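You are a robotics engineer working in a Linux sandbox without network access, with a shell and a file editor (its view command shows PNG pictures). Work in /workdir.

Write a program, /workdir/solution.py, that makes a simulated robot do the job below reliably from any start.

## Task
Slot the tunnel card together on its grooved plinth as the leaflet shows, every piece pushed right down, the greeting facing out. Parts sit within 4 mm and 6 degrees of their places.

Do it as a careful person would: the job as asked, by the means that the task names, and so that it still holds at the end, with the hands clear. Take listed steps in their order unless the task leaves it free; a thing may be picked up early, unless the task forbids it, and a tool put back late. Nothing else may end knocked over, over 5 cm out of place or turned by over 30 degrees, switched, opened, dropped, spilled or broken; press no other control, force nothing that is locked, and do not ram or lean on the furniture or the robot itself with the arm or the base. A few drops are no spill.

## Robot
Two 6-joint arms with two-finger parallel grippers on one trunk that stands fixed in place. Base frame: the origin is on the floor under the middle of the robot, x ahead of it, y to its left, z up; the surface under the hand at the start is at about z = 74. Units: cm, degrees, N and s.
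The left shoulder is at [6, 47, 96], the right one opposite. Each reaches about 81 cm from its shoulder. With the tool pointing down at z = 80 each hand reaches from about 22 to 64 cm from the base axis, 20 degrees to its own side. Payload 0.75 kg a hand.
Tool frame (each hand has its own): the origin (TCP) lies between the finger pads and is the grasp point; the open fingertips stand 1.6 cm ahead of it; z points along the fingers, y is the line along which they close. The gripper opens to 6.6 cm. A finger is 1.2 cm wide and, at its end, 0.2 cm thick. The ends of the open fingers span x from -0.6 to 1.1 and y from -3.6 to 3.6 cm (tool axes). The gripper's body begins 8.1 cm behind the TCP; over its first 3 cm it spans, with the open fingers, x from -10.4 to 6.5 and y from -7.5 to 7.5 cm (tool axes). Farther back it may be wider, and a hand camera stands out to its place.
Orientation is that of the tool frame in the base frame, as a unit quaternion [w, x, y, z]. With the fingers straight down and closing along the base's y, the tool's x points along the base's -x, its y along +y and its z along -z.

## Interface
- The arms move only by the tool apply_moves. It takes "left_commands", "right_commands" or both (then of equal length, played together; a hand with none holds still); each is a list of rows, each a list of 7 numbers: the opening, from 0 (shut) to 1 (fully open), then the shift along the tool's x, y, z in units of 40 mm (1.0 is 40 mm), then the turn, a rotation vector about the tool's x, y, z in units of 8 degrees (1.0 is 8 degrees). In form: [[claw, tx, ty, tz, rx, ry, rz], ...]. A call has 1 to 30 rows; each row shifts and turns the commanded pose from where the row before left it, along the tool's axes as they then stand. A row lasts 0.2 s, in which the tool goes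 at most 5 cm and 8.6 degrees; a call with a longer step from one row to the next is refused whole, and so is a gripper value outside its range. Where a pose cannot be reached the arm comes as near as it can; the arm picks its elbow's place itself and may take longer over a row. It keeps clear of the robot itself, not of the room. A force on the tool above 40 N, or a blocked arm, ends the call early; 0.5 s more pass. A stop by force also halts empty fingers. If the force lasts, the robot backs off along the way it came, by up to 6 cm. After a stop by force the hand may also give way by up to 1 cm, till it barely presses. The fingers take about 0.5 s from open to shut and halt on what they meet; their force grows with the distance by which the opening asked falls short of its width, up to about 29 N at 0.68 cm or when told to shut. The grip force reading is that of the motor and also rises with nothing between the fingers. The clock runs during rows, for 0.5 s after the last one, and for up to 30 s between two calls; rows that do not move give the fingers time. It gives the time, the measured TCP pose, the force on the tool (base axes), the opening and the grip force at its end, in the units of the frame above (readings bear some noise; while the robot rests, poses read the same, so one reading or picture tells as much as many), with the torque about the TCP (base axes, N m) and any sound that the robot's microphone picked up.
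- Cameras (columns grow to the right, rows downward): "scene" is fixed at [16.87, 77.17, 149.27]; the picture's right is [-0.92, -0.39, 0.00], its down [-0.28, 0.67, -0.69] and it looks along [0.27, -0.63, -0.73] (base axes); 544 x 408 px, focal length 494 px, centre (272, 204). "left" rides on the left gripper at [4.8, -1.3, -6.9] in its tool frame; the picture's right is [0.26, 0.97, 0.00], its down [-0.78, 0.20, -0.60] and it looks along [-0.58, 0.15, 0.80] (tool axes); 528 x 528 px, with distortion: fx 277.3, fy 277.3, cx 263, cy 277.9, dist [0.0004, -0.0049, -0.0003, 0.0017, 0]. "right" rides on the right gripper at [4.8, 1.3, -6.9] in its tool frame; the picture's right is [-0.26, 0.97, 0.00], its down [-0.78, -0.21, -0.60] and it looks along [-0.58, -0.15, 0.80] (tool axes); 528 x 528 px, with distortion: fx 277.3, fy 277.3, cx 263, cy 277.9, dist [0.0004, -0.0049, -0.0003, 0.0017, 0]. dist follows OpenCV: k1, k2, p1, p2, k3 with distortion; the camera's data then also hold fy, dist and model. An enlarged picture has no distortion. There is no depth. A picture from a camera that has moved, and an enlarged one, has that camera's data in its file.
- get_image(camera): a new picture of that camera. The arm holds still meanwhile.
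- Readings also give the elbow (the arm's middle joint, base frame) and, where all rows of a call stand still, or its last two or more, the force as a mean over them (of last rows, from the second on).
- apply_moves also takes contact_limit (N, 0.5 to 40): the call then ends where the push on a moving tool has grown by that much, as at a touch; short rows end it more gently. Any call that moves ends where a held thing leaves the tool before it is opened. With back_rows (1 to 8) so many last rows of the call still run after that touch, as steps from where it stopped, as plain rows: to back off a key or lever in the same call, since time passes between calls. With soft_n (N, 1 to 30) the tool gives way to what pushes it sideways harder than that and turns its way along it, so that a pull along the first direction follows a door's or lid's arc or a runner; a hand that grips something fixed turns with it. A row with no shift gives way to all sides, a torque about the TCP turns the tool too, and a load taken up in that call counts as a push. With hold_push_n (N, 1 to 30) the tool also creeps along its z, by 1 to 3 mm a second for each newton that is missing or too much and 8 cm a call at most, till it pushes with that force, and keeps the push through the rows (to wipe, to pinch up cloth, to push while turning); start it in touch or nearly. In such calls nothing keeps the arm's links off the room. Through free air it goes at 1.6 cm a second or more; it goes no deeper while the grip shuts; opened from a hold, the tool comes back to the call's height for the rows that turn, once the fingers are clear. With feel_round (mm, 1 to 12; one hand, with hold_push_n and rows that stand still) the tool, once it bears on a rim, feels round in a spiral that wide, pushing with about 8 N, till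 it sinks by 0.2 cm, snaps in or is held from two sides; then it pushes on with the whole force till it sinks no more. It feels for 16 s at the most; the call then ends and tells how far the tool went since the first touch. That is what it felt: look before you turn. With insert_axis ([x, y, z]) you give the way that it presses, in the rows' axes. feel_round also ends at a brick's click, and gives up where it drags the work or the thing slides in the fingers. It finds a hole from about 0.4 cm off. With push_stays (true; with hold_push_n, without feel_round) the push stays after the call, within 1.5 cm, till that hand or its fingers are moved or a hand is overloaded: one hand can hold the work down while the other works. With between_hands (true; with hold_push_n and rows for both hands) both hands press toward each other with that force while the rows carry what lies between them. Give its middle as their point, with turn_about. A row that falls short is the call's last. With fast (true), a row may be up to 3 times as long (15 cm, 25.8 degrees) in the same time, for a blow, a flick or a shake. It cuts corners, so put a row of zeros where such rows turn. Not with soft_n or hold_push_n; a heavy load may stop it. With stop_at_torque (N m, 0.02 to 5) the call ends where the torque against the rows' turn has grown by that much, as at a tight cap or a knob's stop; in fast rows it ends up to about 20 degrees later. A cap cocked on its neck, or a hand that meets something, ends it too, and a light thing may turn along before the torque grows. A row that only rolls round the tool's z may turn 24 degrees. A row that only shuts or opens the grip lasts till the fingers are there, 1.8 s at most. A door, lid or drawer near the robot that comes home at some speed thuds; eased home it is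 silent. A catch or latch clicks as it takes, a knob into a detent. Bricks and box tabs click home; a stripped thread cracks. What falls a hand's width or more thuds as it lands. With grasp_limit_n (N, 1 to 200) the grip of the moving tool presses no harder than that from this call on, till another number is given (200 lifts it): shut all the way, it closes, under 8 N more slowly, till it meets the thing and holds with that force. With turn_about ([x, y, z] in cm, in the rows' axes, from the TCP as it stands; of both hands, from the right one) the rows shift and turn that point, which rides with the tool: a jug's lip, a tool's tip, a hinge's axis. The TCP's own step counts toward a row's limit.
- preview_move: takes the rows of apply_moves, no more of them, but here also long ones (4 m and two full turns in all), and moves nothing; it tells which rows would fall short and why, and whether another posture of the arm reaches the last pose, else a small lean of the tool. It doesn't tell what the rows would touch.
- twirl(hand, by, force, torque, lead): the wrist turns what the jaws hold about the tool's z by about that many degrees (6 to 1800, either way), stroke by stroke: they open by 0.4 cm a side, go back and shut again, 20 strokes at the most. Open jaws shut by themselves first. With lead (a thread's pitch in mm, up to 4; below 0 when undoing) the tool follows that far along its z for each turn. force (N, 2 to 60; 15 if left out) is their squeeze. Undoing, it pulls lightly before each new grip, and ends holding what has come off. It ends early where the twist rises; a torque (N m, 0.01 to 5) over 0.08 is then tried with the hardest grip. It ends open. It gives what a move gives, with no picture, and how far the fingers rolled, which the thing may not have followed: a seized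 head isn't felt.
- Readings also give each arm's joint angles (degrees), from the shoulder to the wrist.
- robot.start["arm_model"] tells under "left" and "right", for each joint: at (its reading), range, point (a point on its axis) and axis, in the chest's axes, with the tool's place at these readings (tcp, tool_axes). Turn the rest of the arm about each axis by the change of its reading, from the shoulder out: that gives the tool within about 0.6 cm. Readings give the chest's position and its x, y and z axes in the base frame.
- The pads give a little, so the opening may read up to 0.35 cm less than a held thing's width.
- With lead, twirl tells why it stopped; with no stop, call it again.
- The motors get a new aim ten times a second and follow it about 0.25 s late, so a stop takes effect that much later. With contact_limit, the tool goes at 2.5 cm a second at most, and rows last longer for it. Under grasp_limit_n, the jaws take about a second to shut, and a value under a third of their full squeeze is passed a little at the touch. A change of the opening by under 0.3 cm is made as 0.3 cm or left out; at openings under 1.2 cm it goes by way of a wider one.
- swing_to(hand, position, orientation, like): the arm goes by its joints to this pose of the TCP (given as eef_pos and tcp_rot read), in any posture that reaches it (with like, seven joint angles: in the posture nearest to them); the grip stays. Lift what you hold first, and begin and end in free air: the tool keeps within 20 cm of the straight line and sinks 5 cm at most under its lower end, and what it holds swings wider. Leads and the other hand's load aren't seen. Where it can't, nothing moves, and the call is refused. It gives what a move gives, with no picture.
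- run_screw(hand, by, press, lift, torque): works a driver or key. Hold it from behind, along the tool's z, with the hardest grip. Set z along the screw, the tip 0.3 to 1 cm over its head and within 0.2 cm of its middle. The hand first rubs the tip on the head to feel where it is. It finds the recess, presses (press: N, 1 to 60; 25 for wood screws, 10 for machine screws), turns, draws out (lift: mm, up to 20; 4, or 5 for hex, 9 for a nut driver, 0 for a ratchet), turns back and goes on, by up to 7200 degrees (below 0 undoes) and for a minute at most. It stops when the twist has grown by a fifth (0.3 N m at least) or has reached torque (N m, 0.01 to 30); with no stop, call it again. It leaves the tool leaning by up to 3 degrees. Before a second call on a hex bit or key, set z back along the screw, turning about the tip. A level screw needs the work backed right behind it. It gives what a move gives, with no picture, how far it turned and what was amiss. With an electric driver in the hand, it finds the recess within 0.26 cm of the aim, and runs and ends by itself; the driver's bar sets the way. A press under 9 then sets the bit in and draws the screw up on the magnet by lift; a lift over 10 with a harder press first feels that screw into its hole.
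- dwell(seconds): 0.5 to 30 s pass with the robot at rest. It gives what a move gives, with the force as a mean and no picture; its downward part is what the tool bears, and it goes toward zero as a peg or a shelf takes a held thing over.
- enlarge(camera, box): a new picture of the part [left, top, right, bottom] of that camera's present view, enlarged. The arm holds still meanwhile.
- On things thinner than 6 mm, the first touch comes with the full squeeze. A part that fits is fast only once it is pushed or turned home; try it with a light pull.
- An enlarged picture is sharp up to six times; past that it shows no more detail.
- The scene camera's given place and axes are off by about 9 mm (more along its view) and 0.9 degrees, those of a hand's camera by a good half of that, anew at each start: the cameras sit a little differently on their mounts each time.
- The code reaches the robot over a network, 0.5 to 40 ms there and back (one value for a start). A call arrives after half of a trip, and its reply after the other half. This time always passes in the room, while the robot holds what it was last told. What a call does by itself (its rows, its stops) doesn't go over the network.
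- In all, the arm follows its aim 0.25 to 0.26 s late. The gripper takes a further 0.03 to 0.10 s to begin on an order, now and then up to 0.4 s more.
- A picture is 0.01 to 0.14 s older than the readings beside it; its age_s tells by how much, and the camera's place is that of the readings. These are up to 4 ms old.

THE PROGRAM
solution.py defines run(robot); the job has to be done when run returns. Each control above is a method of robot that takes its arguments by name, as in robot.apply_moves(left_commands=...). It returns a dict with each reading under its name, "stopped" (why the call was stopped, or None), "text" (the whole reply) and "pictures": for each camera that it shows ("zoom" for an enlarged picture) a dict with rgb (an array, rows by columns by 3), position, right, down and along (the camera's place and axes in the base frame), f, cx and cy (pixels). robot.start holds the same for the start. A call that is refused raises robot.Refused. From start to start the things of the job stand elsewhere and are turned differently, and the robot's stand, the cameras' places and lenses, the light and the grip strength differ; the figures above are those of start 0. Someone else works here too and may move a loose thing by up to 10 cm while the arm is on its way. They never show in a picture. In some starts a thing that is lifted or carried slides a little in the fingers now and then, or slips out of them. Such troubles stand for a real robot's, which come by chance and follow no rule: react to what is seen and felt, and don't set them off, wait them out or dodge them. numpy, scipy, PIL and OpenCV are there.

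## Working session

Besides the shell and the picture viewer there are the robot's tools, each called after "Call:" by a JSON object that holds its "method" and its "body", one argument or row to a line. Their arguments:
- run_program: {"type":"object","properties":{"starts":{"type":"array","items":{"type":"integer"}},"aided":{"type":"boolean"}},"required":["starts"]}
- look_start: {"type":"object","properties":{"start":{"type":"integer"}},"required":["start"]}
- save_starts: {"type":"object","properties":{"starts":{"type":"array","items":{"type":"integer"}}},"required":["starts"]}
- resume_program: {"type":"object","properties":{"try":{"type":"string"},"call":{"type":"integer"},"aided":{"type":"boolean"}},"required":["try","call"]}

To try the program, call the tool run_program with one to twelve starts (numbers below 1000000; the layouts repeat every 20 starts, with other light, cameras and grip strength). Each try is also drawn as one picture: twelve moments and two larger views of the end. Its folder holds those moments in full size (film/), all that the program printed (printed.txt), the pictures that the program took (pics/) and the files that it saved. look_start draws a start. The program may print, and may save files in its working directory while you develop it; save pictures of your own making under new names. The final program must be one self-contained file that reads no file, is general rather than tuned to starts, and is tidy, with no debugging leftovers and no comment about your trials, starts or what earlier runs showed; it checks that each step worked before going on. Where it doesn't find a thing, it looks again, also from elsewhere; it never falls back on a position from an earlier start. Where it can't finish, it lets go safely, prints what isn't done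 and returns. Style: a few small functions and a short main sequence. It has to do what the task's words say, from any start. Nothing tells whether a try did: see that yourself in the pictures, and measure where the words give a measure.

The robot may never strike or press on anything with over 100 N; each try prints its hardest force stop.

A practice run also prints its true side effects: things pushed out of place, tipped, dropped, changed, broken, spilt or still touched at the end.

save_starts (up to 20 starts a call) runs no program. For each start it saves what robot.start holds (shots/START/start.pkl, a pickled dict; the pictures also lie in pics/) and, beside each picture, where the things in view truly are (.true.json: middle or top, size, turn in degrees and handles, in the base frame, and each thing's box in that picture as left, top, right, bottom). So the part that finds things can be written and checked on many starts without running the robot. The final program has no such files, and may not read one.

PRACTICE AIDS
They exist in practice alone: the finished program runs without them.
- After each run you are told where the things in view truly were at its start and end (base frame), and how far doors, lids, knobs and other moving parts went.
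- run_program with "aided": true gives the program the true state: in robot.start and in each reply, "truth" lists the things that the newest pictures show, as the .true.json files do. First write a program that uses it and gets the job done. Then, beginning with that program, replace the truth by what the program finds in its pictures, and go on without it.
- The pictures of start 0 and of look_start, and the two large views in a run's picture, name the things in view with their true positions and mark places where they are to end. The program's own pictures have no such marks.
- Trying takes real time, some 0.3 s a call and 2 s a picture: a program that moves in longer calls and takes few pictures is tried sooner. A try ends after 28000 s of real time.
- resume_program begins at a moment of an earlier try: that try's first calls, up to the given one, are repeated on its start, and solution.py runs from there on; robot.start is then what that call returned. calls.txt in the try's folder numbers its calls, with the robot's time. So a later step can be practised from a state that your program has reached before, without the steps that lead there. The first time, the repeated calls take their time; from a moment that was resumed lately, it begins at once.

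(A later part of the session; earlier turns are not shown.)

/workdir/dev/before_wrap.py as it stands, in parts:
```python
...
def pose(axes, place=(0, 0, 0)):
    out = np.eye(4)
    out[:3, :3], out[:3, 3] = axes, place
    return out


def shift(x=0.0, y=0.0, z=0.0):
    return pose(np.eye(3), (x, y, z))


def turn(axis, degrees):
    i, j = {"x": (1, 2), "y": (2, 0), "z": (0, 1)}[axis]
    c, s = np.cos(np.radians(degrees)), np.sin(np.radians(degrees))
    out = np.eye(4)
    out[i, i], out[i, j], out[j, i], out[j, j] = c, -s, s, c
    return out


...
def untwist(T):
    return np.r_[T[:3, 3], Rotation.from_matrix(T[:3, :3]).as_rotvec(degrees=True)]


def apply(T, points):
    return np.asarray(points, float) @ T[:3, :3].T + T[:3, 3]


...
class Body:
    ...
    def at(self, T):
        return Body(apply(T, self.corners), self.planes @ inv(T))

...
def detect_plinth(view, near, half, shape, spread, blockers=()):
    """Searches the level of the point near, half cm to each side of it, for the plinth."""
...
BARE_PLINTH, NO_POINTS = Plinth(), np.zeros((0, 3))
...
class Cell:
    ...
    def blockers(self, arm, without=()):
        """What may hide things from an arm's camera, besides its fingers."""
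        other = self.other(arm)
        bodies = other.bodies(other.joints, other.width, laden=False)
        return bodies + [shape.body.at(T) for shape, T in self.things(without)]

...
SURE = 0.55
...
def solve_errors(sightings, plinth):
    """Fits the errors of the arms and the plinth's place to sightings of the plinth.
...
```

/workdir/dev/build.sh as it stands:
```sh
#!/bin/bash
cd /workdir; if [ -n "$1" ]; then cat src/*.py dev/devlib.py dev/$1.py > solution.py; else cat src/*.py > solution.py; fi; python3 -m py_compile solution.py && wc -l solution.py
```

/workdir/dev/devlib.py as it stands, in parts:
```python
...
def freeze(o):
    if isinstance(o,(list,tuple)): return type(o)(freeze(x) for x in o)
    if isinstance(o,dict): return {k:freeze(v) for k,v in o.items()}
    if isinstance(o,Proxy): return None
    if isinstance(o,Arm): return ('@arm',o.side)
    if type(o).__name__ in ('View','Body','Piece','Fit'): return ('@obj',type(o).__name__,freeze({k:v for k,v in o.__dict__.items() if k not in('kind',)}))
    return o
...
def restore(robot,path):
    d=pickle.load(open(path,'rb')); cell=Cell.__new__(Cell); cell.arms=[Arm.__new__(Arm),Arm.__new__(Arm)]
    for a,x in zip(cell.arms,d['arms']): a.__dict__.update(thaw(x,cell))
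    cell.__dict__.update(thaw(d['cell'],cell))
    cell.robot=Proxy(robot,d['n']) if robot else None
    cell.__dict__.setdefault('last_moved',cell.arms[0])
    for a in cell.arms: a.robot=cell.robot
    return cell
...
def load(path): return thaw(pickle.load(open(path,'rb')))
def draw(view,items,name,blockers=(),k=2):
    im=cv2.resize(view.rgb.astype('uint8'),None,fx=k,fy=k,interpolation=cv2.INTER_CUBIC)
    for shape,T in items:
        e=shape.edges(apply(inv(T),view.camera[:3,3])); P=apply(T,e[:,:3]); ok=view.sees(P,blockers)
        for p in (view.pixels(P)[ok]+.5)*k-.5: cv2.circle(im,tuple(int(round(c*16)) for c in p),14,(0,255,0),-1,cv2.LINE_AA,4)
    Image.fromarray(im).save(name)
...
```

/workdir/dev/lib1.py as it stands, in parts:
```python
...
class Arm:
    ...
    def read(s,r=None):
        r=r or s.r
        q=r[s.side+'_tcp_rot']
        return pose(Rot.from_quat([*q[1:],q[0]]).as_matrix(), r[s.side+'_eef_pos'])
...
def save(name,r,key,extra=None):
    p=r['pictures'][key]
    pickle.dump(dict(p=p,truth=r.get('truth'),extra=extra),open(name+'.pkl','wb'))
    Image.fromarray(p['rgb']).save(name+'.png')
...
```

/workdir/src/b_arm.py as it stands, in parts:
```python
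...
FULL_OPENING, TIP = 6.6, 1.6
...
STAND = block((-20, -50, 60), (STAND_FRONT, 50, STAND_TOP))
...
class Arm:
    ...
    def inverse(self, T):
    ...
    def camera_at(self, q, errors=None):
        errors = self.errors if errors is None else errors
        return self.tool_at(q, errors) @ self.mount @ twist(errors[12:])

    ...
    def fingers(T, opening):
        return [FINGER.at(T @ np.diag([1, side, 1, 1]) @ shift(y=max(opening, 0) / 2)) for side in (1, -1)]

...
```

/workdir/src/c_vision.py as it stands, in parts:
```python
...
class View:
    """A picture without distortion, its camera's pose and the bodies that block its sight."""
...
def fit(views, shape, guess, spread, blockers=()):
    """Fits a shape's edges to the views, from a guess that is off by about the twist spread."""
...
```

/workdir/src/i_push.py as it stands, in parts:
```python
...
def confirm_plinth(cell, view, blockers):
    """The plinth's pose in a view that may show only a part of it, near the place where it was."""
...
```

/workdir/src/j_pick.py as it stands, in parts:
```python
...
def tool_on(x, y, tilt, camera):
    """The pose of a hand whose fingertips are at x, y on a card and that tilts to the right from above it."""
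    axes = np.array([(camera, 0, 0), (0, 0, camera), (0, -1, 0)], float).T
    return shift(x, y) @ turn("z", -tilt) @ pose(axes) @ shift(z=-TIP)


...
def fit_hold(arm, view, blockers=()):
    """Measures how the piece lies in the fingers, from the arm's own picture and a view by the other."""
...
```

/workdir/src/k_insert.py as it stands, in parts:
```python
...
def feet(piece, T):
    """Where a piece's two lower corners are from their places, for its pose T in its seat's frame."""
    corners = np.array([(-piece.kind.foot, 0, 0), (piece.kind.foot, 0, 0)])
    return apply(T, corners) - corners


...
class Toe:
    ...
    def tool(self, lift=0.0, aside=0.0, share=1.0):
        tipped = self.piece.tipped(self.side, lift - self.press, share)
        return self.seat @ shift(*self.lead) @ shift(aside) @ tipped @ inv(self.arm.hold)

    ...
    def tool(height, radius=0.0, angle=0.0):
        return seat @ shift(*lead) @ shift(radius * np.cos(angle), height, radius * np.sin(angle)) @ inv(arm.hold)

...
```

```bash
cd /workdir && cat src/c_vision.py src/d_plinth.py src/f_cell.py
```

```text
# ---------------------------------------------------------------- fitting shapes to pictures

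class View:
    """A picture without distortion, its camera's pose and the bodies that block its sight."""

    def __init__(self, picture, camera, joints=None, blockers=()):
        self.rgb = picture["rgb"]
        self.f, self.centre = picture["f"], np.array([picture["cx"], picture["cy"]]) - 0.5
        self.camera, self.joints, self.blockers = camera, joints, list(blockers)

    def pixels(self, points):
        seen = apply(inv(self.camera), points)
        return self.f * seen[..., :2] / np.maximum(seen[..., 2:], 1e-3) + self.centre

    def colours(self, pixels):
        """The colours at an array of pixels; nan outside the picture."""
        pixels = np.clip(pixels, -9, 9999).astype(np.float32)
        return cv2.remap(np.float32(self.rgb), pixels[..., 0], pixels[..., 1], cv2.INTER_LINEAR,
                         borderValue=(np.nan,) * 3)

    def sees(self, points, blockers=()):
        pixels, eye = self.pixels(points), self.camera[:3, 3]
        free = np.all((pixels > 4) & (pixels < np.array(self.rgb.shape[1::-1]) - 5), axis=1)
        for body in [*self.blockers, *blockers]:
            free &= ~body.hides(eye, points)
        return free

    def plan(self, T, half, scale):
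        """The picture laid onto the plane z = 0 of T, scale pixels a cm; half gives its half sizes."""
        x, y = np.meshgrid(*[(np.arange(2 * h * scale) + 0.5) / scale - h for h in half])
        return self.colours(self.pixels(apply(T, np.dstack([x, y, 0 * x]))))


def edge(start, end, spacing, dark=0.0, weight=1.0):
    """Points along a straight edge: rows of place, direction, dark side and weight.
    dark is 1 where the darker side lies to the left seen from above, 0 where it is not known."""
    start, way = np.array(start, float), np.subtract(end, start)
    count = max(1, round(norm(way) / spacing))
    places = start + (np.arange(count)[:, None] + 0.5) / count * way
    return np.c_[places, np.tile([*(way / norm(way)), dark, weight], (count, 1))]


class Slab:
    """A flat body: its outline, counter-clockwise, is drawn out from z = low to z = high.
    marks are further edges on it; covers are bodies that ride on it and hide parts of it."""

    def __init__(self, outline, low, high, spacing=0.5, marks=(), covers=()):
        self.low, self.high, self.spacing, self.covers = low, high, spacing, covers
        ring = np.c_[np.array(outline, float), np.zeros(len(outline))]
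        self.rim = np.vstack([edge(a, b, spacing) for a, b in zip(ring, np.roll(ring, -1, axis=0))])
        self.marks = np.vstack([np.zeros((0, 8)), *marks])
        self.body = Body(np.vstack([ring + (0, 0, low), ring + (0, 0, high)]))
        skin = np.vstack([self.rim[:, :3] * size for size in (1, 0.7, 0.4)]) + (0, 0, high)
        self.skin = skin[np.unique(np.round(skin / 0.6), axis=0, return_index=True)[1]]

    def edges(self, eye):
        """The edge points that an eye sees."""
        near, far = (self.high, self.low) if eye[2] > (self.low + self.high) / 2 else (self.low, self.high)
        sight = eye - self.rim[:, :3]
        facing = (sight[:, 0] * self.rim[:, 4] - sight[:, 1] * self.rim[:, 3]) / norm(sight, axis=1) > 0.1
        rise = np.eye(8)[2]
        rows = np.vstack([self.rim + near * rise, self.rim[facing] + far * rise, self.marks])
        for body in self.covers:
            rows = rows[~body.hides(eye, rows[:, :3])]
        return rows


class Group:
    """Shapes that keep their poses to each other."""

    def __init__(self, parts):
        self.parts = parts

    def edges(self, eye):
        rows = [(shape.edges(apply(inv(T), eye)), T) for shape, T in self.parts]
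        return np.vstack([np.c_[apply(T, e[:, :3]), e[:, 3:6] @ T[:3, :3].T, e[:, 6:]] for e, T in rows])


def rounded(half_x, half_y, radius):
    return [(sx * (half_x - radius) + radius * np.cos(a), sy * (half_y - radius) + radius * np.sin(a))
            for quarter, (sx, sy) in enumerate(((1, 1), (-1, 1), (-1, -1), (1, -1)))
            for a in np.radians(90 * quarter + np.array([0, 45, 90]))]


def scan(view, T, edges, reach, blockers):
    """Reads the contrast across each visible edge point, reach pixels to both sides, in half pixels.
    Gives it with the points' weights and their motion across the edge for a twist of T."""
    edges = edges[view.sees(apply(T, edges[:, :3]), blockers)]
    if not len(edges):
        return np.zeros((0, 4 * reach + 5)), np.zeros(0), np.zeros((0, 6))
    at = view.pixels(apply(T, edges[:, :3]))
    along = view.pixels(apply(T, edges[:, :3] + 0.01 * edges[:, 3:6])) - at
    along /= norm(along, axis=1, keepdims=True) + 1e-12
    across = along[:, ::-1] * (-1, 1)
    line = at[:, None] + np.arange(-reach - 1.5, reach + 1.6, 0.5)[None, :, None] * across[:, None]
    colours = sum(view.colours(line + k * along[:, None]) for k in (-1, 0, 1)) / 3
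    change = (colours[:, 2:] - colours[:, :-2]) / np.sqrt(colours[:, 1:-1].mean(2, keepdims=True) + 20)
    contrast = np.where(edges[:, 6:7] == 0, norm(change, axis=2), change.sum(2) * edges[:, 6:7] / 1.7)
    contrast = cv2.GaussianBlur(np.nan_to_num(contrast).clip(0), (5, 1), 1.0)
    local = inv(view.camera) @ T
    seen = apply(local, edges[:, :3])
    pull = np.c_[across, -(across * seen[:, :2]).sum(1) / seen[:, 2]] * view.f / seen[:, 2:] @ local[:3, :3]
    return contrast, edges[:, 7], np.c_[pull, np.radians(np.cross(edges[:, :3], pull))]


def scan_all(views, shape, T, reach, blockers):
    parts = [scan(v, T, shape.edges(apply(inv(T), v.camera[:3, 3])), reach, blockers) for v in views]
    return [np.concatenate(part) for part in zip(*parts)]


def best_twist(contrast, weight, motion, spread):
    """Searches twists of about this spread for the one that lays most points on edges."""
    rng = np.random.default_rng(0)
    middle, rows = contrast.shape[1] // 2, np.arange(len(contrast))
    peaks = np.minimum(contrast, 1.5) * (contrast >= cv2.dilate(contrast, np.ones((1, 5))))
    tries = rng.normal(size=(2000, 6)) * spread
    for blur in np.geomspace(max(middle / 10, 2), 1.5, 5):
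        merit = peaks
        for gap in range(1, int(2 * blur) + 1):
            merit = np.maximum(merit, cv2.dilate(peaks, np.ones((1, 2 * gap + 1))) * np.exp(-(gap / blur) ** 2 / 2))
        cells = np.clip(np.rint(middle + 2 * tries @ motion.T).astype(int), 0, 2 * middle)
        score = merit[rows, cells] @ weight / weight.sum() - 0.004 * ((tries / spread) ** 2).sum(1)
        best = tries[np.argsort(-score)[:40]]
        stiffness = motion.T @ motion / len(motion) * (6 / blur) ** 2 + np.diag(9 / spread ** 2)
        tries = np.repeat(best, 30, axis=0)
        tries += rng.normal(size=tries.shape) @ np.linalg.cholesky(inv(stiffness)).T
        tries[:len(best)] = best
    return best[0]


@dataclass
class Fit:
    pose: np.ndarray
    share: float           # the share of the visible edge points that lie on edges in the pictures
    least: float           # that share for the way of moving in which it is least
    stiffness: np.ndarray  # the inverse covariance of the pose's twist


def fit(views, shape, guess, spread, blockers=()):
    """Fits a shape's edges to the views, from a guess that is off by about the twist spread."""
    spread, T = np.array(spread, float), guess
    _, weight, motion = scan_all(views, shape, T, 1, blockers)
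    if len(weight) < 8:
        return Fit(guess, 0.0, 0.0, np.diag(spread ** -2))
    reach = int(np.clip(2.5 * np.percentile(norm(motion * spread, axis=1), 80), 4, 70))
    T = T @ twist(best_twist(*scan_all(views, shape, T, reach, blockers), spread))
    for reach, tolerance in ((3, 2.0), (2, 1.0), (2, 0.6)):
        contrast, weight, motion = scan_all(views, shape, T, reach, blockers)
        if len(weight) < 8:
            return Fit(guess, 0.0, 0.0, np.diag(spread ** -2))
        rows, top = np.arange(len(weight)), contrast[:, 1:-1].argmax(1) + 1
        before, peak, after = (contrast[rows, top + k] for k in (-1, 0, 1))
        found = (peak > 0.3) & (peak >= before) & (peak >= after)
        fine = (before - after) / (2 * (before - 2 * peak + after) - 1e-9) * found
        offset = (top - contrast.shape[1] // 2 + fine) / 2
        drift, step = untwist(inv(guess) @ T), np.zeros(6)
        for _ in range(4):
            miss = offset - motion @ step
            trust = found * weight / (1 + (miss / tolerance) ** 2) ** 2
            stiffness = motion.T @ (motion * trust[:, None]) + np.diag(spread ** -2)
            step = np.linalg.solve(stiffness, motion.T @ (trust * offset) - drift / spread ** 2)
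        T = T @ twist(step)
    agreed = weight * (found & (abs(miss) < 0.8))
    told, possible = (motion.T @ (motion * w[:, None]) + np.diag(spread ** -2) for w in (agreed, weight))
    return Fit(T, agreed.sum() / weight.sum(), eigh(told, possible, eigvals_only=True)[0], stiffness)


def nearest_fit(views, shape, guess, spreads, blockers=()):
    """Fits with wider and wider spreads; a wider one is believed only if it matches clearly better."""
    fits = [fit(views, shape, guess, spread, blockers) for spread in spreads]
    return fits[np.argmax([found.share - 0.06 * rank for rank, found in enumerate(fits)])]


# ---------------------------------------------------------------- the plinth

GROOVE_HALF = 0.123


class Plinth(Slab):
    """Origin in the middle of the top, x along the grooves, y to the back."""
    half, height = np.array([8.0, 7.5]), 2.4
    grooves = [(0, 5.8 - 2 * k, 6.57) for k in range(5)] + [(-5.3, -4.2, 0.85), (5.3, -4.2, 0.85), (0, -6.2, 3.655)]

    def __init__(self, pieces=()):
        marks, filled = [], [piece.groove for piece in pieces]
        for index, (x, y, half) in enumerate(self.grooves):
            if index not in filled:
                c = np.array([(-half, -GROOVE_HALF, 0), (half, -GROOVE_HALF, 0),
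                              (half, GROOVE_HALF, 0), (-half, GROOVE_HALF, 0)]) + (x, y, 0)
                marks += [edge(c[k - 1], c[k], 0.7, dark=1, weight=1 if k % 2 else 3) for k in range(4)]
        cards = [piece.kind.body.at(piece.seat) for piece in pieces]
        super().__init__(rounded(*self.half, 0.4), -self.height, 0.0, 0.7, marks, cards)


def plinth_patterns(scale):
    """What the plinth's top looks like from above: where it is brown, and where it has dark lines."""
    x, y = np.meshgrid(*[(np.arange(24 * scale) + 0.5) / scale - 12] * 2)
    top = (abs(x) < Plinth.half[0]) & (abs(y) < Plinth.half[1])
    rim = (abs(x) < Plinth.half[0] + 1.5) & (abs(y) < Plinth.half[1] + 1.5) & ~top
    lines = sum((abs(x - a) < half) & (abs(y - b) < 0.2) for a, b, half in Plinth.grooves)
    lines = cv2.GaussianBlur(lines.astype(np.float32), (0, 0), 0.2 * scale)
    return ((top / top.sum() - 0.5 * rim / rim.sum()).astype(np.float32),
            (lines / lines.sum() - top / top.sum()).astype(np.float32))


def detect_plinth(view, near, half, shape, spread, blockers=()):
    """Searches the level of the point near, half cm to each side of it, for the plinth."""
    scale = 6
    colours = np.nan_to_num(view.plan(shift(*near), (half + 12, half + 12), scale), nan=50) + 6
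    smooth = cv2.morphologyEx(colours, cv2.MORPH_CLOSE, np.ones((5, 5)))
    brown = np.clip((np.log(smooth[..., 0] / smooth[..., 2]) - 0.1) / 0.2, 0, 1)
    dark = np.clip(np.log(smooth.sum(2) / colours.sum(2)) / 0.6, 0, 1) * brown
    top, lines = plinth_patterns(scale)
    hits = []
    for angle in range(0, 360, 4):
        spin = cv2.getRotationMatrix2D((12 * scale - 0.5,) * 2, -angle, 1)
        score = (cv2.matchTemplate(brown, cv2.warpAffine(top, spin, top.shape), cv2.TM_CCORR)
                 + 3 * cv2.matchTemplate(dark, cv2.warpAffine(lines, spin, top.shape), cv2.TM_CCORR))
        _, value, _, place = cv2.minMaxLoc(score)
        hits.append((value, angle, place))
    _, angle, place = max(hits)
    guess = shift(*near) @ shift(*(np.array(place) / scale - half)) @ turn("z", angle)
    fits = []
    for quarter, y in ((0, 0), (2, 0), (0, 1.5), (0, -1.5), (2, 1.5), (2, -1.5), (1, 0), (3, 0)):
        T = guess @ turn("z", 90 * quarter) @ shift(y=y)
        fits.append(fit([view], shape, fit([view], shape, T, spread, blockers).pose, np.array(spread) / 2, blockers))
        if fits[-1].least > 0.65:
            break
    return max(fits, key=lambda f: f.share + f.least)


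# ---------------------------------------------------------------- the work place

BOARD_TOP, PLINTH_TOP = 75.1, 77.5
TRUNK_FRONT, SHOULDER_RADIUS, ARM_GAP = -7.0, 10.0, 3.0
HOME = np.array([25.0, -15, 95, 0, 95, 25])
OPEN, SIGHT = 6.0, 20.0
BARE_PLINTH, NO_POINTS = Plinth(), np.zeros((0, 3))


def from_stand(bodies):
    x, _, z = np.vstack([body.corners for body in bodies]).T
    return min(np.maximum(x - STAND_FRONT, z - STAND_TOP).min(), *(body.distance(STAND_EDGE) for body in bodies))


def joint_steps(*stops):
    return [q for a, b in zip(stops, stops[1:]) for q in np.linspace(a, b, 1 + int(abs(b - a).max() / 4 + 0.99))[1:]]


def grow_way(start, goal, free, rng):
    """Grows trees of free joint poses from both ends till they meet; gives the stops on the way, or None."""
    weights, trees = np.array([3, 2.5, 2, 1, 1.2, 0.5]), ([[start]], [[goal]])

    def nearest(tree, q):
        return tree[np.argmin(norm(([way[-1] for way in tree] - q) * weights, axis=1))]

    def joined(a, b):
        return all(map(free, joint_steps(a, b)))

    for count in range(3000):
        mine, theirs = trees[count % 2], trees[1 - count % 2]
        aim = rng.normal(rng.choice([start, goal, HOME]), rng.uniform(10, 50) / weights)
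        way = nearest(mine, aim)
        q = way[-1] + (aim - way[-1]) * min(1, 30 / norm((aim - way[-1]) * weights))
        if joined(way[-1], q):
            mine.append(way + [q])
            if joined(q, nearest(theirs, q)[-1]):
                stops = (mine[-1] + nearest(theirs, q)[::-1])[::-1 if count % 2 else 1]
                for k in reversed(range(1, len(stops) - 1)):
                    if joined(stops[k - 1], stops[k + 1]):
                        del stops[k]
                return stops
    return None


class Cell:
    """The arms and what is known of the things round them."""

    def __init__(self, robot):
        self.robot = robot
        self.arms = [Arm(robot, "left"), Arm(robot, "right")]
        self.plinth = self.board = None
        self.last_moved = self.arms[0]
        self.pieces = []
        self.rng, self.variation = np.random.default_rng(1), np.zeros(3)

    def other(self, arm):
        return self.arms[arm is self.arms[0]]

    def bearer(self, piece):
        return next((arm for arm in self.arms if arm.load is piece), None)

    def placed(self):
        return [piece for piece in self.pieces if piece.state in ("standing", "seated")]

    def things(self, without=()):
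        """The shapes and poses of what stands on the board, but for the ones named."""
        things = {} if self.plinth is None else {"plinth": (BARE_PLINTH, self.plinth)}
        for piece in self.pieces:
            things[piece.name + " holder"] = piece.kind.holder, piece.holder
            if piece.state != "held":
                things[piece.name] = piece.kind, piece.pose if piece.state == "waiting" else self.plinth @ piece.seat
        return [thing for name, thing in things.items() if name not in without]

    def blockers(self, arm, without=()):
        """What may hide things from an arm's camera, besides its fingers."""
        other = self.other(arm)
        bodies = other.bodies(other.joints, other.width, laden=False)
        return bodies + [shape.body.at(T) for shape, T in self.things(without)]

    def fixtures(self, without=()):
        """Points on what stands on the board and on the leaflet behind it."""
        along, up = (grid.ravel() for grid in np.meshgrid(np.arange(-40, 41, 4), np.arange(0, 28, 4)))
        board = shift(44, 0, BOARD_TOP) @ turn("z", -90) if self.board is None else self.board
        return np.vstack([apply(board, np.c_[along, BOARD_HALF[1] + 3 + up / 4, up]),
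                          *(apply(T, shape.skin) for shape, T in self.things(without))])

    def neighbour(self, arm):
        """Points on the other arm."""
        other = self.other(arm)
        return np.vstack([body.cloud() for body in other.bodies(other.joints, other.opening)])

    def rooms(self, arm, q, points, neighbour=NO_POINTS, opening=None, laden=True):
        """How much room an arm has: from board, trunk, shoulder and stand, then part by part
        from some points, and beyond the gap that it has to keep from points of its neighbour.
        The robot guards its stand by its readings, so there the hand also counts as it is read."""
        opening = arm.opening if opening is None else opening
        bodies = arm.bodies(q, opening, laden)
        floor = BOARD_TOP + (0 if self.pieces else KINDS["panel"].height + 2)
        corners = np.vstack([body.corners for body in bodies])
        from_shoulder = norm(np.clip(corners - arm.shoulder, (-99, -99, 0), 99), axis=1)
        return np.array([corners[:, 2].min() - floor, corners[:, 0].min() - TRUNK_FRONT,
                         from_shoulder.min() - SHOULDER_RADIUS, from_stand(bodies),
                         from_stand(arm.hand(arm.forward(q), opening)) + 0.4,
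                         *(body.distance(points) for body in bodies),
                         *(body.distance(neighbour) - ARM_GAP for body in bodies)])

    def route(self, arm, goal):
        """Joint aims to the joints goal: the direct way if it is clear, else higher up or round about.
        Where an end is tight, the way has to gain room as it leaves it."""
        around, start = (self.fixtures(), self.neighbour(arm)), arm.aim
        ends = [(q, self.rooms(arm, q, *around) - 0.2) for q in (start, goal)]

        def raised(q, height):
            return arm.joints_for(shift(z=height) @ arm.tool_at(q))

        def free(q):
            needed = np.minimum(*(rooms + 0.03 * abs(q - end).max() for end, rooms in ends)).clip(max=1.8)
            return arm.slack(q) > -4 and np.all(self.rooms(arm, q, *around) > needed)

        for a, b in ((0, 0), (6, 0), (0, 6), (6, 6), (13, 13)):
            aims = joint_steps(start, raised(start, a), raised(goal, b), goal)
            if all(map(free, aims[::-1])):
                return aims
        stops = grow_way(start, goal, free, self.rng)
        if stops is None:
            raise Trouble(f"no clear way for the {arm.side} arm")
        return joint_steps(*stops)

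    def travel(self, arm, goal, opening):
        """Goes to the joints goal. Empty fingers close to the opening at the start, or open to it at the end."""
        opening = 0 if arm.load else opening
        arm.opening = min(arm.opening, opening)
        self.last_moved = arm
        arm.play(self.route(arm, goal) + [goal], rest=3, opening=opening)
        arm.learn_sag()

    def park(self, arm):
        if abs(arm.aim - HOME).max() > 1:
            self.travel(arm, HOME, OPEN)

    def sighting(self, arm, target, bearing, elevation, distance, roll):
        """The joints that point the camera at a target."""
        camera = (shift(*target) @ turn("z", bearing - 90) @ turn("x", -90 - elevation) @ shift(z=-distance)
                  @ turn("z", roll) @ turn("x", -SIGHT))
        return arm.joints_for(camera @ inv(arm.mount))

    def watch(self, arm, points, bearing, elevation, distance, blockers=(), coming=()):
        """Brings the camera to where it sees these points past the blockers, from as near the wished
        direction as may be. coming are the bodies of the other arm at places where it is going to be."""
        target, options = (points.min(0) + points.max(0)) / 2, []
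        wish = self.variation + (bearing, elevation, distance)
        for *change, roll in itertools.product((0, -15, 15, -30, 30, -50, 50, -75, 75), (0, -10, 10, 20, 30),
                                               (0, -4, 4, 9), range(0, 360, 30)):
            q = self.sighting(arm, target, *(wish + change), roll)
            if arm.slack(q) > 5:
                options.append((norm(np.divide(change, (150, 80, 30))) + abs(q - arm.aim).max() / 1200, q))
        around = self.fixtures(), np.vstack([self.neighbour(arm), *(body.cloud() for body in coming)])
        best = np.inf, None
        for cost, q in sorted(options, key=lambda option: option[0]):
            if cost > best[0]:
                break
            view = View(arm.lens, arm.camera_at(q), q, [STAND, *arm.fingers(arm.tool_at(q), OPEN)])
            cost += 1.5 * (1 - view.sees(points, [*blockers, *coming]).mean())
            if cost < best[0] and self.rooms(arm, q, *around, OPEN).min() > 2:
                best = cost, q
        if best[1] is None:
            raise Trouble(f"no place from which the {arm.side} camera sees {target.round()}")
        self.travel(arm, best[1], OPEN)
```

```bash
cd /workdir && dev/build.sh full
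```

```text
1837 solution.py
```

Call:
{"method": "run_program", "body": {
  "starts": [179],
  "aided": true
}}

```text
start 179: the program ran to its end; ended at 1460 s after 687 calls; force stops 0; side effects: none; picture: runs/111_start179/film.png
truly, at the start (base frame, cm): grooved plinth middle [38.7, 13.5, 76.3], turned 30.0 degrees; yellow back panel middle [52.3, 45.4, 80.7], turned -91.0 degrees; purple frame middle [41.8, -18.0, 80.7], turned -91.0 degrees; green frame middle [33.0, 45.7, 80.7], turned -91.0 degrees; pink frame middle [51.2, -18.1, 80.7], turned -91.0 degrees; white frame middle [42.5, 45.6, 80.7], turned -91.0 degrees; slotted strip middle [47.1, 30.5, 76.8], turned -91.0 degrees; slotted strip middle [37.6, 30.6, 76.8], turned -91.0 degrees; orange card butterfly middle [32.6, -15.1, 78.1], turned -91.0 degrees; blue card butterfly middle [32.7, -3.1, 78.1], turned -91.0 degrees; greeting plaque middle [44.7, -3.1, 76.9], turned -91.0 degrees; grey project board middle [41.9, 13.8, 75.1], turned -91.0 degrees; tunnel card leaflet middle [71.3, 13.1, 87.3], turned -81.0 degrees
truly, at the end (base frame, cm): grooved plinth middle [36.1, 10.7, 76.3], turned -90.0 degrees; yellow back panel middle [41.9, 10.7, 81.9], turned -90.0 degrees; purple frame middle [39.9, 10.7, 81.9], turned -90.0 degrees; green frame middle [37.9, 10.7, 81.9], turned -90.0 degrees; pink frame middle [35.9, 10.8, 81.9], turned -90.0 degrees; white frame middle [33.9, 10.8, 81.9], turned -90.0 degrees; slotted strip middle [37.9, 5.6, 87.3], turned 0.0 degrees; slotted strip middle [38.0, 16.0, 87.3], turned 179.0 degrees; orange card butterfly middle [32.0, 16.1, 79.3], turned -91.0 degrees; blue card butterfly middle [31.9, 5.5, 79.3], turned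 -90.0 degrees; greeting plaque middle [29.9, 10.8, 78.1], turned -90.0 degrees; grey project board middle [41.9, 13.8, 75.1], turned -91.0 degrees

yel 0.00 pur 0.00 gre 0.00 pin 0.10 whi 0.10 lef 0.19 rig 0.04 ora 0.14 blu 0.10 gre 0.10
```

```bash
cd /workdir && dev/build.sh >/dev/null; cat dev/fake.py | head -60; cat src/g_calibrate.py src/h_survey.py; cat runs/110_start179/pics/629_zoom.json; grep -A14 "== orange" runs/111_start179/log.txt | cut -c1-400
```

```text
import traceback
_run=run; _seat=seat; _look=Arm.look; CELL=[]; SEEN={}
def tpose(t):
    return shift(*t['centre'])@turn('z',t['yaw'])
def report(cell):
    tr=cell.robot.truth
    if not tr: return ''
    P=[t for t in tr if 'plinth' in t['name']]
    if not P: return 'no plinth'
    P=shift(z=1.2)@tpose(P[0]); out=[]
    for p in cell.pieces:
        c=[t for t in tr if t['name'].split()[0]==p.name.split()[0] or ('strip' in p.name and 'strip' in t['name'])]
        if not c: out.append(p.name[:3]+'?'); continue
        want=apply(p.seat,(0,p.kind.height/2,0)); e,t=min(((apply(inv(P),t['centre'])-want,t) for t in c),key=lambda x:norm(x[0]))
        yaw=wrap(t['yaw']-heading(P@p.seat)); yaw=wrap(2*yaw)/2 if 'strip' in p.name else yaw
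        out.append(f"{p.name[:3]} {norm(e):.2f}"+(f"{e}" if 0.2<norm(e)<3 else '')+(f" t{t['tilt']}" if t['tilt']>1 else '')+(f" y{yaw:.0f}" if abs(yaw)>2.5 else ''))
    return ' '.join(out)
def seat(cell,piece):
    CELL[:]=[cell]; k=SEEN[piece.name]=SEEN.get(piece.name,0)+1; checkpoint(cell,piece.name[:5].strip()+('' if k==1 else str(k))); _seat(cell,piece)
def look(s,*a):
    v=_look(s,*a); v.rgb=np.asarray(v.rgb,'uint8'); pickle.dump(freeze(v),open(f'v{s.robot.n}.pkl','wb'))
    if s.robot.truth: open('truth.txt','a').write(f"{s.robot.n} "+'; '.join(f"{t['name'][:6]} {t['centre']} {t['yaw']} {t['tilt']}" for t in s.robot.truth if 'yaw' in t and 'tilt' in t and 'centre' in t)+'\n')
    return v
Arm.look=look
def after(name,f):
    g=globals()[name]
    def w(*a,**k):
        r=g(*a,**k); f(r,sys._getframe(1),*a,**k); return r
    globals()[name]=w
def _f(r,fr,views,shape,guess,spread,blockers=()):
    who=fr.f_code.co_name
    if who=='<listcomp>': who=fr.f_back.f_code.co_name
    if who=='nearest_fit': print(f'{r.share:.2f}',end=' ')
    elif who=='locate_piece': print('L',round(r.share,2),untwist(inv(guess)@r.pose))
    elif who=='confirm_plinth': print('P' if fr.f_back.f_back.f_code.co_name!='check_plinth' and fr.f_back.f_code.co_name!='check_plinth' else 'CHK',round(r.share,2),round(r.least,2),untwist(inv(guess)@r.pose)[[0,1,5]],end=' ')
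after('fit',_f)
after('nearest_fit',lambda r,fr,v,s,guess,*a:print('d',untwist(inv(guess)@r.pose),end=' '))
after('measure',lambda r,fr,cell,arm,*a:print('at',untwist(r),cell.robot.n))
after('inspect',lambda r,fr,cell,w,p:print('INSPECT',feet(p,inv(cell.plinth@p.seat)@p.pose).ravel(),p.state,cell.robot.n))
after('slot_in',lambda r,fr,*a:print('CATCH',r))
after('calibrate',lambda r,fr,cell:print('cal',cell.robot.n,*(a.errors for a in cell.arms),sep='\n'))
after('match_board',lambda r,fr,*a:print('board',untwist(r[0])[[0,1,5]],round(r[1],2)))
after('push_plinth',lambda r,fr,cell:print('push',untwist(inv(cell.board)@cell.plinth)[[0,1,5]],cell.robot.n))
after('close_on',lambda r,fr,cell,g,p,T:print('closed',untwist(inv(T@g.tool)@g.arm.tool)[:3],g.arm.width,cell.robot.n))
def _d(g):
    t=apply(g.tool,(0,0,TIP)); return f"{g.arm.side[0]}{t[0]:+.1f}/{np.degrees(np.arctan2(-g.tool[0,2],-g.tool[1,2])):+.0f}{'c' if g.tool[0,0]>0 else 'h'}"
after('plan',lambda r,fr,cell,p:print('\n==',p.name,p.state,*map(_d,r[0]),round(r[0][-1].cost,2),r[0][-1].side,r[0][-1].short,cell.robot.n))
after('show',lambda r,fr,cell,a:print('shown',cell.robot.n))
_move=Arm.move
def move(s,*a,**k):
    _move(s,*a,**k); fr=sys._getframe(1); who=fr.f_code.co_name; L=fr.f_locals
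    if who in('slot_in','sweep','rub') and not(who=='slot_in' and 0): print(('|' if who=='slot_in' else ' ')+','.join('%.0f'%c for c in 100*L['toe'].place),end='')
    if who=='lower': print((inv(L['seat'])@s.carried)[:3,3],end='')
    if who=='lock_frames': print('c',(inv(L['cell'].plinth@L['piece'].seat)@s.carried)[:3,3],end='')
Arm.move=move
_Trouble_init=Trouble.__init__
def _ti(s,*a):
    _Trouble_init(s,*a); print('\nRAISED',' < '.join(f.name for f in traceback.extract_stack()[-2:-9:-1]),PROXY[0].n if PROXY else '')
Trouble.__init__=_ti; PROXY=[]
def logged(job,robot):


# ---------------------------------------------------------------- finding the plinth, and the arms' errors by it

ERROR_SPREAD = np.array([0.5, 0.5, 0.5, 0.3, 0.5, 0.3, 1, 1, 1, 2.5, 2.5, 2.5, 0.35, 0.35, 0.35, 0.5, 0.5, 0.5])
MODEL_NOISE = np.diag(np.array([0.025, 0.025, 0.025, 0.05, 0.05, 0.05]) ** 2)
SURE = 0.55


def patch(middle, half_x, half_y, count=7):
    return np.array([np.add(middle, (x, y, 0)) for x in np.linspace(-half_x, half_x, count)
                     for y in np.linspace(-half_y, half_y, count)])


def search_plinth(cell, arm):
    """Looks over the table from one place after another till the plinth is seen."""
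    for x, y in ((42, 10), (42, -5), (42, 25), (32, 5), (52, 5), (40, -20)):
        near = (x, y, PLINTH_TOP)
        cell.watch(arm, patch(near, 13, 18), 30 * arm.sign, 60, 36)
        found = detect_plinth(arm.look(), near, 22, BARE_PLINTH, (0.7, 0.7, 1.5, 3, 3, 2))
        if found.least > SURE:
            return level(found.pose, PLINTH_TOP)
    raise Trouble("the plinth was not found")


def solve_errors(sightings, plinth):
    """Fits the errors of the arms and the plinth's place to sightings of the plinth.
    Gives the plinth's pose and by how many deviations each sighting misses."""
    arms = list(dict.fromkeys(arm for arm, *_ in sightings))
    whitening = [np.linalg.cholesky(inv(inv(stiffness) + MODEL_NOISE)).T for *_, stiffness in sightings]

    def misses(v):
        T, errors = shift(*v[:3]) @ turn("z", v[3]), dict(zip(arms, v[4:].reshape(-1, 18)))
        return np.array([W @ untwist(inv(arm.camera_at(q, errors[arm]) @ seen) @ T)
                         for (arm, q, seen, _), W in zip(sightings, whitening)])

    def residuals(v, trust):
        prior = v[4:] / np.tile(ERROR_SPREAD, len(arms))
        return np.r_[(misses(v) * trust[:, None]).ravel(), prior, (v[2] - PLINTH_TOP) / 0.05]

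    v, trust = np.r_[plinth[:3, 3], heading(plinth), *(arm.errors for arm in arms)], np.ones(len(sightings))
    for _ in range(5):
        v = least_squares(residuals, v, method="lm", xtol=1e-3, ftol=1e-3, args=(trust,)).x
        size = norm(misses(v), axis=1)
        trust = 1 / np.sqrt(1 + (size / 4) ** 4)
        if size.max() < 4:
            break
    for arm, errors in zip(arms, v[4:].reshape(-1, 18)):
        arm.errors = errors
    return shift(*v[:3]) @ turn("z", v[3]), size


def varied_viewpoints(cell, arm, count):
    """Views of the plinth in postures that differ as much as may be, in an order that is short to go."""
    around, chosen = (cell.fixtures(), cell.neighbour(arm)), []
    free = [cell.sighting(arm, cell.plinth[:3, 3], *sight)
            for sight in cell.rng.uniform((-120, 40, 23, 0), (120, 85, 35, 360), (1500, 4))]
    free = np.array([q for q in free if arm.slack(q) > 5 and abs(q[3]) < 110 and abs(q[5]) < 130
                     and cell.rooms(arm, q, *around).min() > 2])
    gaps = norm(free - arm.aim, axis=1)
    for _ in range(count):
        chosen.append(free[gaps.argmax()])
        gaps = np.minimum(gaps, norm((free - chosen[-1]) * (3, 2, 1.5, 1, 1.5, 0.7), axis=1))
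    order = [arm.aim]
    while chosen:
        order.append(chosen.pop(np.argmin([abs(q - order[-1]).max() for q in chosen])))
    return order[1:]


def sight_plinth(cell, arm):
    """Sightings of the plinth by one arm, from all round."""
    sightings = []
    for q in varied_viewpoints(cell, arm, 13):
        cell.travel(arm, q, OPEN)
        view = arm.look(apply(cell.plinth, BARE_PLINTH.body.corners), 1.0 if len(sightings) > 3 else 3.0)
        found = fit([view], BARE_PLINTH, cell.plinth, (0.3, 0.3, 0.4, 0.7, 0.7, 0.7))
        if found.least < SURE:
            found = detect_plinth(view, cell.plinth[:3, 3], 12, BARE_PLINTH, (0.5, 0.5, 1, 3, 3, 2))
        if found.least > SURE:
            sightings.append((arm, view.joints, inv(view.camera) @ found.pose, found.stiffness))
            cell.plinth, _ = solve_errors(sightings, cell.plinth)
    cell.park(arm)
    return sightings


def calibrate(cell):
    """Measures the errors of both arms from many views of the plinth."""
    for arm in cell.arms:
        arm.errors = np.zeros(18)
        cell.park(arm)
    cell.plinth = search_plinth(cell, cell.arms[0])
    rounds = [sight_plinth(cell, arm) for arm in cell.arms]
    if min(map(len, rounds)) < 9:
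        raise Trouble("the plinth was seen too seldom")
    cell.plinth, misses = solve_errors(rounds[0] + rounds[1], cell.plinth)
    if (misses > 6).sum() > 2 or max(abs(arm.errors / ERROR_SPREAD).max() for arm in cell.arms) > 7:
        raise Trouble("the views of the plinth disagree")


# ---------------------------------------------------------------- finding the board and telling the pieces apart

def holder_pattern(scale):
    """Where the board is tan from above, against the rings round the holders."""
    x, y = np.meshgrid(*[(np.arange(2 * h * scale) + 0.5) / scale - h for h in (44, 24)])
    tops, rings = (sum((abs(x - a) < KINDS[cut].foot + 0.72 + more) & (abs(y - b) < 0.92 + more)
                       for cut, a, b in HOLDERS) for more in (0, 1.5))
    return ((1.4 * tops - 0.4 * rings) / tops.sum()).astype(np.float32)


def match_board(views, middle):
    """The pose of the board, by its holders, near a middle; and how well they match."""
    scale, slack = 4, 16
    near = shift(*middle, BOARD_TOP + HOLDER_HEIGHT) @ turn("z", -90)
    plans = np.log(np.array([view.plan(near, (44 + slack, 24 + slack), scale) for view in views]) + 6)
    red, green, blue = np.nan_to_num(plans).transpose(3, 0, 1, 2)
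    tan = ((red - blue > 0.5) & (green - blue > red - green) & (red - green > 0.15)).max(0).astype(np.float32)
    pattern, hits = holder_pattern(scale), []
    for angle in np.arange(-12, 12.1, 0.5):
        spin = cv2.getRotationMatrix2D((44 * scale - 0.5, 24 * scale - 0.5), -angle, 1)
        score = cv2.matchTemplate(tan, cv2.warpAffine(pattern, spin, pattern.shape[::-1]), cv2.TM_CCORR)
        _, value, _, place = cv2.minMaxLoc(score)
        hits.append((value, angle, place))
    _, angle, place = max(hits)
    board = near @ shift(*(np.array(place) / scale - slack), -HOLDER_HEIGHT) @ turn("z", angle)
    holders = Group([(KINDS[cut].holder, shift(x, y)) for cut, x, y in HOLDERS])
    for spread in (0.6, 0.2):
        cards = [KINDS[cut].body.at(board @ shift(x, y + 0.3) @ UPRIGHT) for cut, x, y in HOLDERS]
        found = fit(views, holders, board, (spread, spread, 0.1, 0.1, 0.1, spread), cards)
        board = level(found.pose, BOARD_TOP)
    return board, found.share


def tints(view, points, blockers):
    """The colours of those points that the view shows, as log ratios of red and blue to green."""
    shown = view.sees(points, blockers)
    red, green, blue = np.log(view.colours(view.pixels(points)[None])[0][shown] + 6).T
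    return np.c_[red - green, blue - green]


def name_pieces(views, board):
    """The pieces in the leaflet's order, told apart by cut and colour; none if one is hidden."""
    holders = [board @ shift(x, y) for _, x, y in HOLDERS]
    cards = [KINDS[cut].body.at(T @ UPRIGHT) for (cut, _, _), T in zip(HOLDERS, holders)]
    ground = apply(board, patch((0, 0, 0), *(BOARD_HALF - 1.5), 20))
    greys = [np.median(tints(view, ground, cards), axis=0) for view in views]
    costs = []
    for (cut, _, _), T, card in zip(HOLDERS, holders, cards):
        face, others = apply(T @ UPRIGHT, KINDS[cut].face), [c for c in cards if c is not card]
        seen = np.vstack([tints(view, face, others) - grey for view, grey in zip(views, greys)
                          if apply(inv(T), view.camera[:3, 3])[1] < -5] or [np.zeros((0, 2))])
        if len(seen) < len(face) / 3:
            return []
        costs.append([norm(seen.mean(0) - colour) ** 2 + 99 * (cut != c) for c, colour, _ in PIECES.values()])
    _, order = linear_sum_assignment(np.transpose(costs))
    return [Piece(name, shift(*HOLDERS[k][1:])) for name, k in zip(PIECES, order)]


def survey(cell):
    """Finds the board, and the first time the pieces on it, with more views as long as something is missing."""
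    views, (x, y) = [], (cell.plinth if cell.board is None else cell.board)[:2, 3]
    for bearing, elevation in ((0, 52), (25, 60), (-25, 50), (0, 42)):
        for arm in cell.arms:
            cell.watch(arm, patch((x, y - 25 * arm.sign, PLINTH_TOP + 2), 14, 16), bearing * arm.sign, elevation, 38)
            views.append(arm.look())
            cell.park(arm)
        board, match = match_board(views, (x, y))
        pieces = (cell.pieces or name_pieces(views, board)) if match > 0.35 else []
        if pieces:
            cell.board, cell.pieces = board, pieces
            for piece in pieces:
                piece.holder = board @ piece.berth
                piece.pose = piece.holder @ UPRIGHT
            return
    raise Trouble("the board with its pieces was not found")
{"position": [12.11, 7.39, 98.07], "right": [0.5653, -0.4423, 0.6962], "down": [-0.4381, -0.8762, -0.2009], "along": [0.6989, -0.1914, -0.6891], "f": 639.1, "cx": 359.9, "cy": 495.3, "age_s": 0.046}== orange butterfly waiting l-0.9/-45h 0.24 -1 0 478
L 0.74 [-0.02  0.01 -0.02  0.2  -0.08  0.01]
L 0.63 [ 0.    0.03 -0.02  0.53  0.07  0.05]
settle [ 0.03 -0.18 -0.03] 1 [ 0.07 -0.17  0.01]
settle [-0.1  -0.17 -0.34] 2 [-0.05 -0.07 -0.01]
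closed [-0.06 -0.06 -0.  ] 0.11 488
P 0.96 0.85 [-0.   -0.01 -0.01] P 0.98 0.89 [ 0.   -0.02 -0.01] 0.54 0.55 0.55 d [ 0.05 -0.05  0.01 -0.15  0.17  0.81] at [ 0.17  6.46 -0.39  2.88 -0.29 13.1 ] 498
P 0.95 0.87 [-0.01  0.01  0.01] 0.67 0.67 0.67 d [-0.   -0.06 -0.02 -0.2  -0.21  0.23] at [-0.07  2.65 -0.05  2.79 -0.65 12.41] 502
 16,-1,-27 13,-1,-35 8,-2,-23 10,-0,-13 22,-4,-4 12,-10,12 19,-11,22 21,-15,23 10,-25,42|12,-29,38|-11,-65,37|-9,-77,29|-13,-79,26|-8,-87,14P 0.92 0.76 [-0.09 -0.12  0.27] 0.67 0.66 0.65 d [ 0.03  0.04  0.01 -0.52 -0.23  0.46] at [ 0.04  0.38  0.01 -0.6  -0.85  0.39] 523
|2,-120,8CATCH True
P 0.94 0.76 [ 0.02  0.04 -0.07] 0.65 0.66 d [ 0.04  0.07  0.01  0.94  0.05 -0.71] INSPECT [0.04 0.08 0.01 0.04 0.06 0.01] seated 527
CHECKPOINT blue 527

== blue butterfly waiting r+0.9/+55c 0.09 1 0 527
L 0.8 [-0.03  0.03 -0.02  0.2  -0.01 -0.08]
```

```bash
cd /workdir && cat > dev/offl.py <<'F'
import json,glob,pickle,sys,os
from PIL import Image
src=''.join(open(f).read() for f in sorted(glob.glob('/workdir/src/*.py')))
exec(src); exec(open('/workdir/dev/devlib.py').read())
def arms_like():
    c=restore(None,'/workdir/runs/111_start179/ck_orang.pkl'); return c
def pic(run,k):
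    p=json.load(open(f'/workdir/runs/{run}/pics/{k:03d}_zoom.json')); p['rgb']=np.array(Image.open(f'/workdir/runs/{run}/pics/{k:03d}_zoom.png').convert('RGB')); return p
def view_of(arm,p,width=None):
    axes=Rotation.from_matrix(np.c_[p['right'],p['down'],p['along']]).as_matrix()
    arm.joints=arm.inverse(pose(axes,p['position'])@inv(arm.mount))
    if width is not None: arm.width=width
    return View(p,arm.camera_at(arm.joints),arm.joints,[STAND,*arm.fingers(arm.tool,arm.width)])
def recal(run,cell,start_plinth):
    ks=sorted(int(os.path.basename(f)[:3]) for f in glob.glob(f'/workdir/runs/{run}/pics/*_zoom.png'))
    for a in cell.arms: a.errors=np.zeros(18)
    P=start_plinth; alls=[]
    for a,sel in zip(cell.arms,(ks[1:14],ks[14:27])):
        s=[]
        for k in sel:
            v=view_of(a,pic(run,k),6.0)
            f=fit([v],BARE_PLINTH,P,(0.3,0.3,0.4,0.7,0.7,0.7))
            if f.least<SURE: f=detect_plinth(v,P[:3,3],12,BARE_PLINTH,(0.5,0.5,1,3,3,2))
            if f.least>SURE: s.append((a,v.joints,inv(v.camera)@f.pose,f.stiffness)); P,_=solve_errors(s,P)
        alls+=s
    P,m=solve_errors(alls,P); print(len(alls),m.round(1)); return P
F
cat > dev/o179.py <<'F'
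exec(open('/workdir/dev/offl.py').read())
c=arms_like(); old=[a.errors.copy() for a in c.arms]
recal('110_start179',c,shift(38.7,13.5,77.5)@turn('z',30))
for a,o in zip(c.arms,old): print(a.errors,o,sep='\n')
pickle.dump([a.errors for a in c.arms],open('/workdir/dev/e179.pkl','wb'))
F
python3 dev/o179.py
```

```text
25 [1.  0.8 0.8 0.9 0.8 1.2 1.  0.6 1.  1.  1.6 0.5 0.9 0.9 1.5 1.1 1.4 3.1 1.6 0.9 1.6 1.1 1.1 0.8 0.8]
[ 0.1   0.13  0.12 -0.06 -0.32  0.03 -0.64  0.36 -0.04  2.61  0.21 -1.91  0.02  0.43  0.58 -0.05 -0.29 -0.12]
[ 0.1   0.16  0.12 -0.04 -0.31  0.03 -0.64  0.37 -0.05  2.6   0.2  -1.92  0.01  0.44  0.57 -0.03 -0.28 -0.12]
[-0.1  -0.13 -0.02 -0.03 -0.44 -0.03  0.01  0.47 -0.1  -0.32 -0.15 -1.77 -0.02  0.14  0.21 -0.16  0.34  0.17]
[-0.1  -0.16 -0.06 -0.04 -0.43 -0.03  0.01  0.39 -0.04 -0.32 -0.15 -1.76 -0.02  0.14  0.21 -0.17  0.35  0.17]
```

```bash
cd /workdir && cat > dev/o179b.py <<'F'
exec(open('/workdir/dev/offl.py').read())
c=arms_like()
for a,e in zip(c.arms,pickle.load(open('/workdir/dev/e179.pkl','rb'))): a.errors=e
L,R=c.arms; piece=c.pieces[7]; piece.state='held'; L.load=piece; L.opening=0
L.hold=inv(tool_on(-0.9,4.8,-45,1)); run='110_start179'
_fit=fit
def fit(views,shape,guess,spread,blockers=()):
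    r=_fit(views,shape,guess,spread,blockers)
    if isinstance(shape,Group) and len(shape.parts)==1: print(f'{r.share:.2f}',end=' ')
    return r
class Fake:
    pass
first=True
for kw,ko in ((571,572),(575,576),(588,589),(592,593),(603,604),(607,608),(629,630)):
    vo=view_of(L,pic(run,ko),0.11); vw=view_of(R,pic(run,kw),6.0)
    if first:
        for cam in (1,-1):
            h=inv(tool_on(-0.9,4.8,-45,cam)); print(cam,untwist(inv(c.plinth@piece.seat)@L.tool@h))
        L.hold=min((inv(tool_on(-0.9,4.8,-45,cam)) for cam in (1,-1)),key=lambda h:norm(untwist(inv(c.plinth@piece.seat)@L.tool@h)[3:])); first=False
    vw.blockers+=c.blockers(R,['plinth',piece.name])
    c.plinth=confirm_plinth(c,vw,[piece.kind.body.at(L.carried)])
    vw.blockers.append(BARE_PLINTH.body.at(c.plinth))
    L.look=lambda: vo
    print('\n',kw,'guess',untwist(inv(c.plinth@piece.seat)@L.carried))
    pickle.dump((freeze(vw),freeze(vo),L.carried,c.plinth,L.tool,L.hold),open(f'/workdir/dev/m179_{kw}.pkl','wb'))
    fit_hold(L,vw,c.blockers(L))
    T=inv(c.plinth@piece.seat)@L.carried
    print('at',untwist(T),'feet',feet(piece,T).ravel(),'tip',apply(inv(L.hold),(0,0,TIP)))
    draw(vw,[(piece.kind,L.carried)],f'/workdir/dev/d{kw}.png',k=1); draw(vo,[(piece.kind,L.carried)],f'/workdir/dev/d{ko}.png',k=1)
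ims=[Image.open(f'/workdir/dev/d{k}.png').resize((544,544)) for k in (575,603,629,576,604,630)]
m=Image.new('RGB',(544*3,544*2))
for i,im in enumerate(ims): m.paste(im,(i%3*544,i//3*544))
m.save('/workdir/dev/v179b.png')
F
python3 dev/o179b.py
```

```text
1 [   2.6    10.53    0.17 -138.26  111.34    4.01]
-1 [-0.38  5.9  -0.09  3.56  0.11 12.31]

 571 guess [-0.15  5.89 -0.3   3.6   0.54 12.29]
0.36 0.58 0.58 at [ 0.33  6.33 -0.3   3.72  0.56 19.11] feet [ 0.37  6.07 -0.3   0.29  6.59 -0.3 ] tip [-0.92  4.61  0.01]

 575 guess [-0.18  2.04  0.08  2.99  0.01 11.47]
0.73 0.73 0.73 at [-0.15  2.02  0.08  2.92 -0.11 11.5 ] feet [-0.13  1.86  0.07 -0.16  2.17  0.08] tip [-0.95  4.65  0.02]

 588 guess [ 0.01  0.93 -0.15  0.85 -0.09  0.43]
0.39 0.62 0.65 at [ 0.56  1.29 -0.15  0.8   0.02  7.69] feet [ 0.57  1.18 -0.15  0.56  1.39 -0.15] tip [-0.96  4.46  0.03]

 592 guess [ 0.5   2.82 -0.25  0.88 -0.25  8.12]
0.58 0.58 0.58 at [ 0.54  2.83 -0.26  0.87 -0.24  8.55] feet [ 0.55  2.71 -0.26  0.54  2.95 -0.25] tip [-0.97  4.46  0.03]

 603 guess [-0.12  0.88 -0.15  0.63  0.3   0.31]
0.41 0.62 0.64 at [ 0.28  1.21 -0.14  0.5   0.19  5.25] feet [ 0.29  1.14 -0.14  0.28  1.29 -0.14] tip [-1.01  4.23  0.03]

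 607 guess [ 0.16  2.8  -0.13  0.43  0.2   5.18]
0.61 0.62 0.62 at [ 0.2   2.84 -0.1   0.29  0.17  6.52] feet [ 0.21  2.75 -0.1   0.2   2.93 -0.1 ] tip [-0.96  4.21  0.01]

 629 guess [-0.1   0.82  0.06  0.05 -0.14  0.17]
0.38 0.52 0.51 0.21 0.26 0.26 0.20 0.25 0.33 0.27 0.21 0.48 0.51 0.56 0.22 0.22 0.27 0.24 0.30 0.23 0.31 0.26 0.58 at [ 0.16  1.22  0.4  -5.    1.18  3.3 ] feet [0.16 1.18 0.42 0.15 1.27 0.38] tip [-1.    3.88 -0.01]
```

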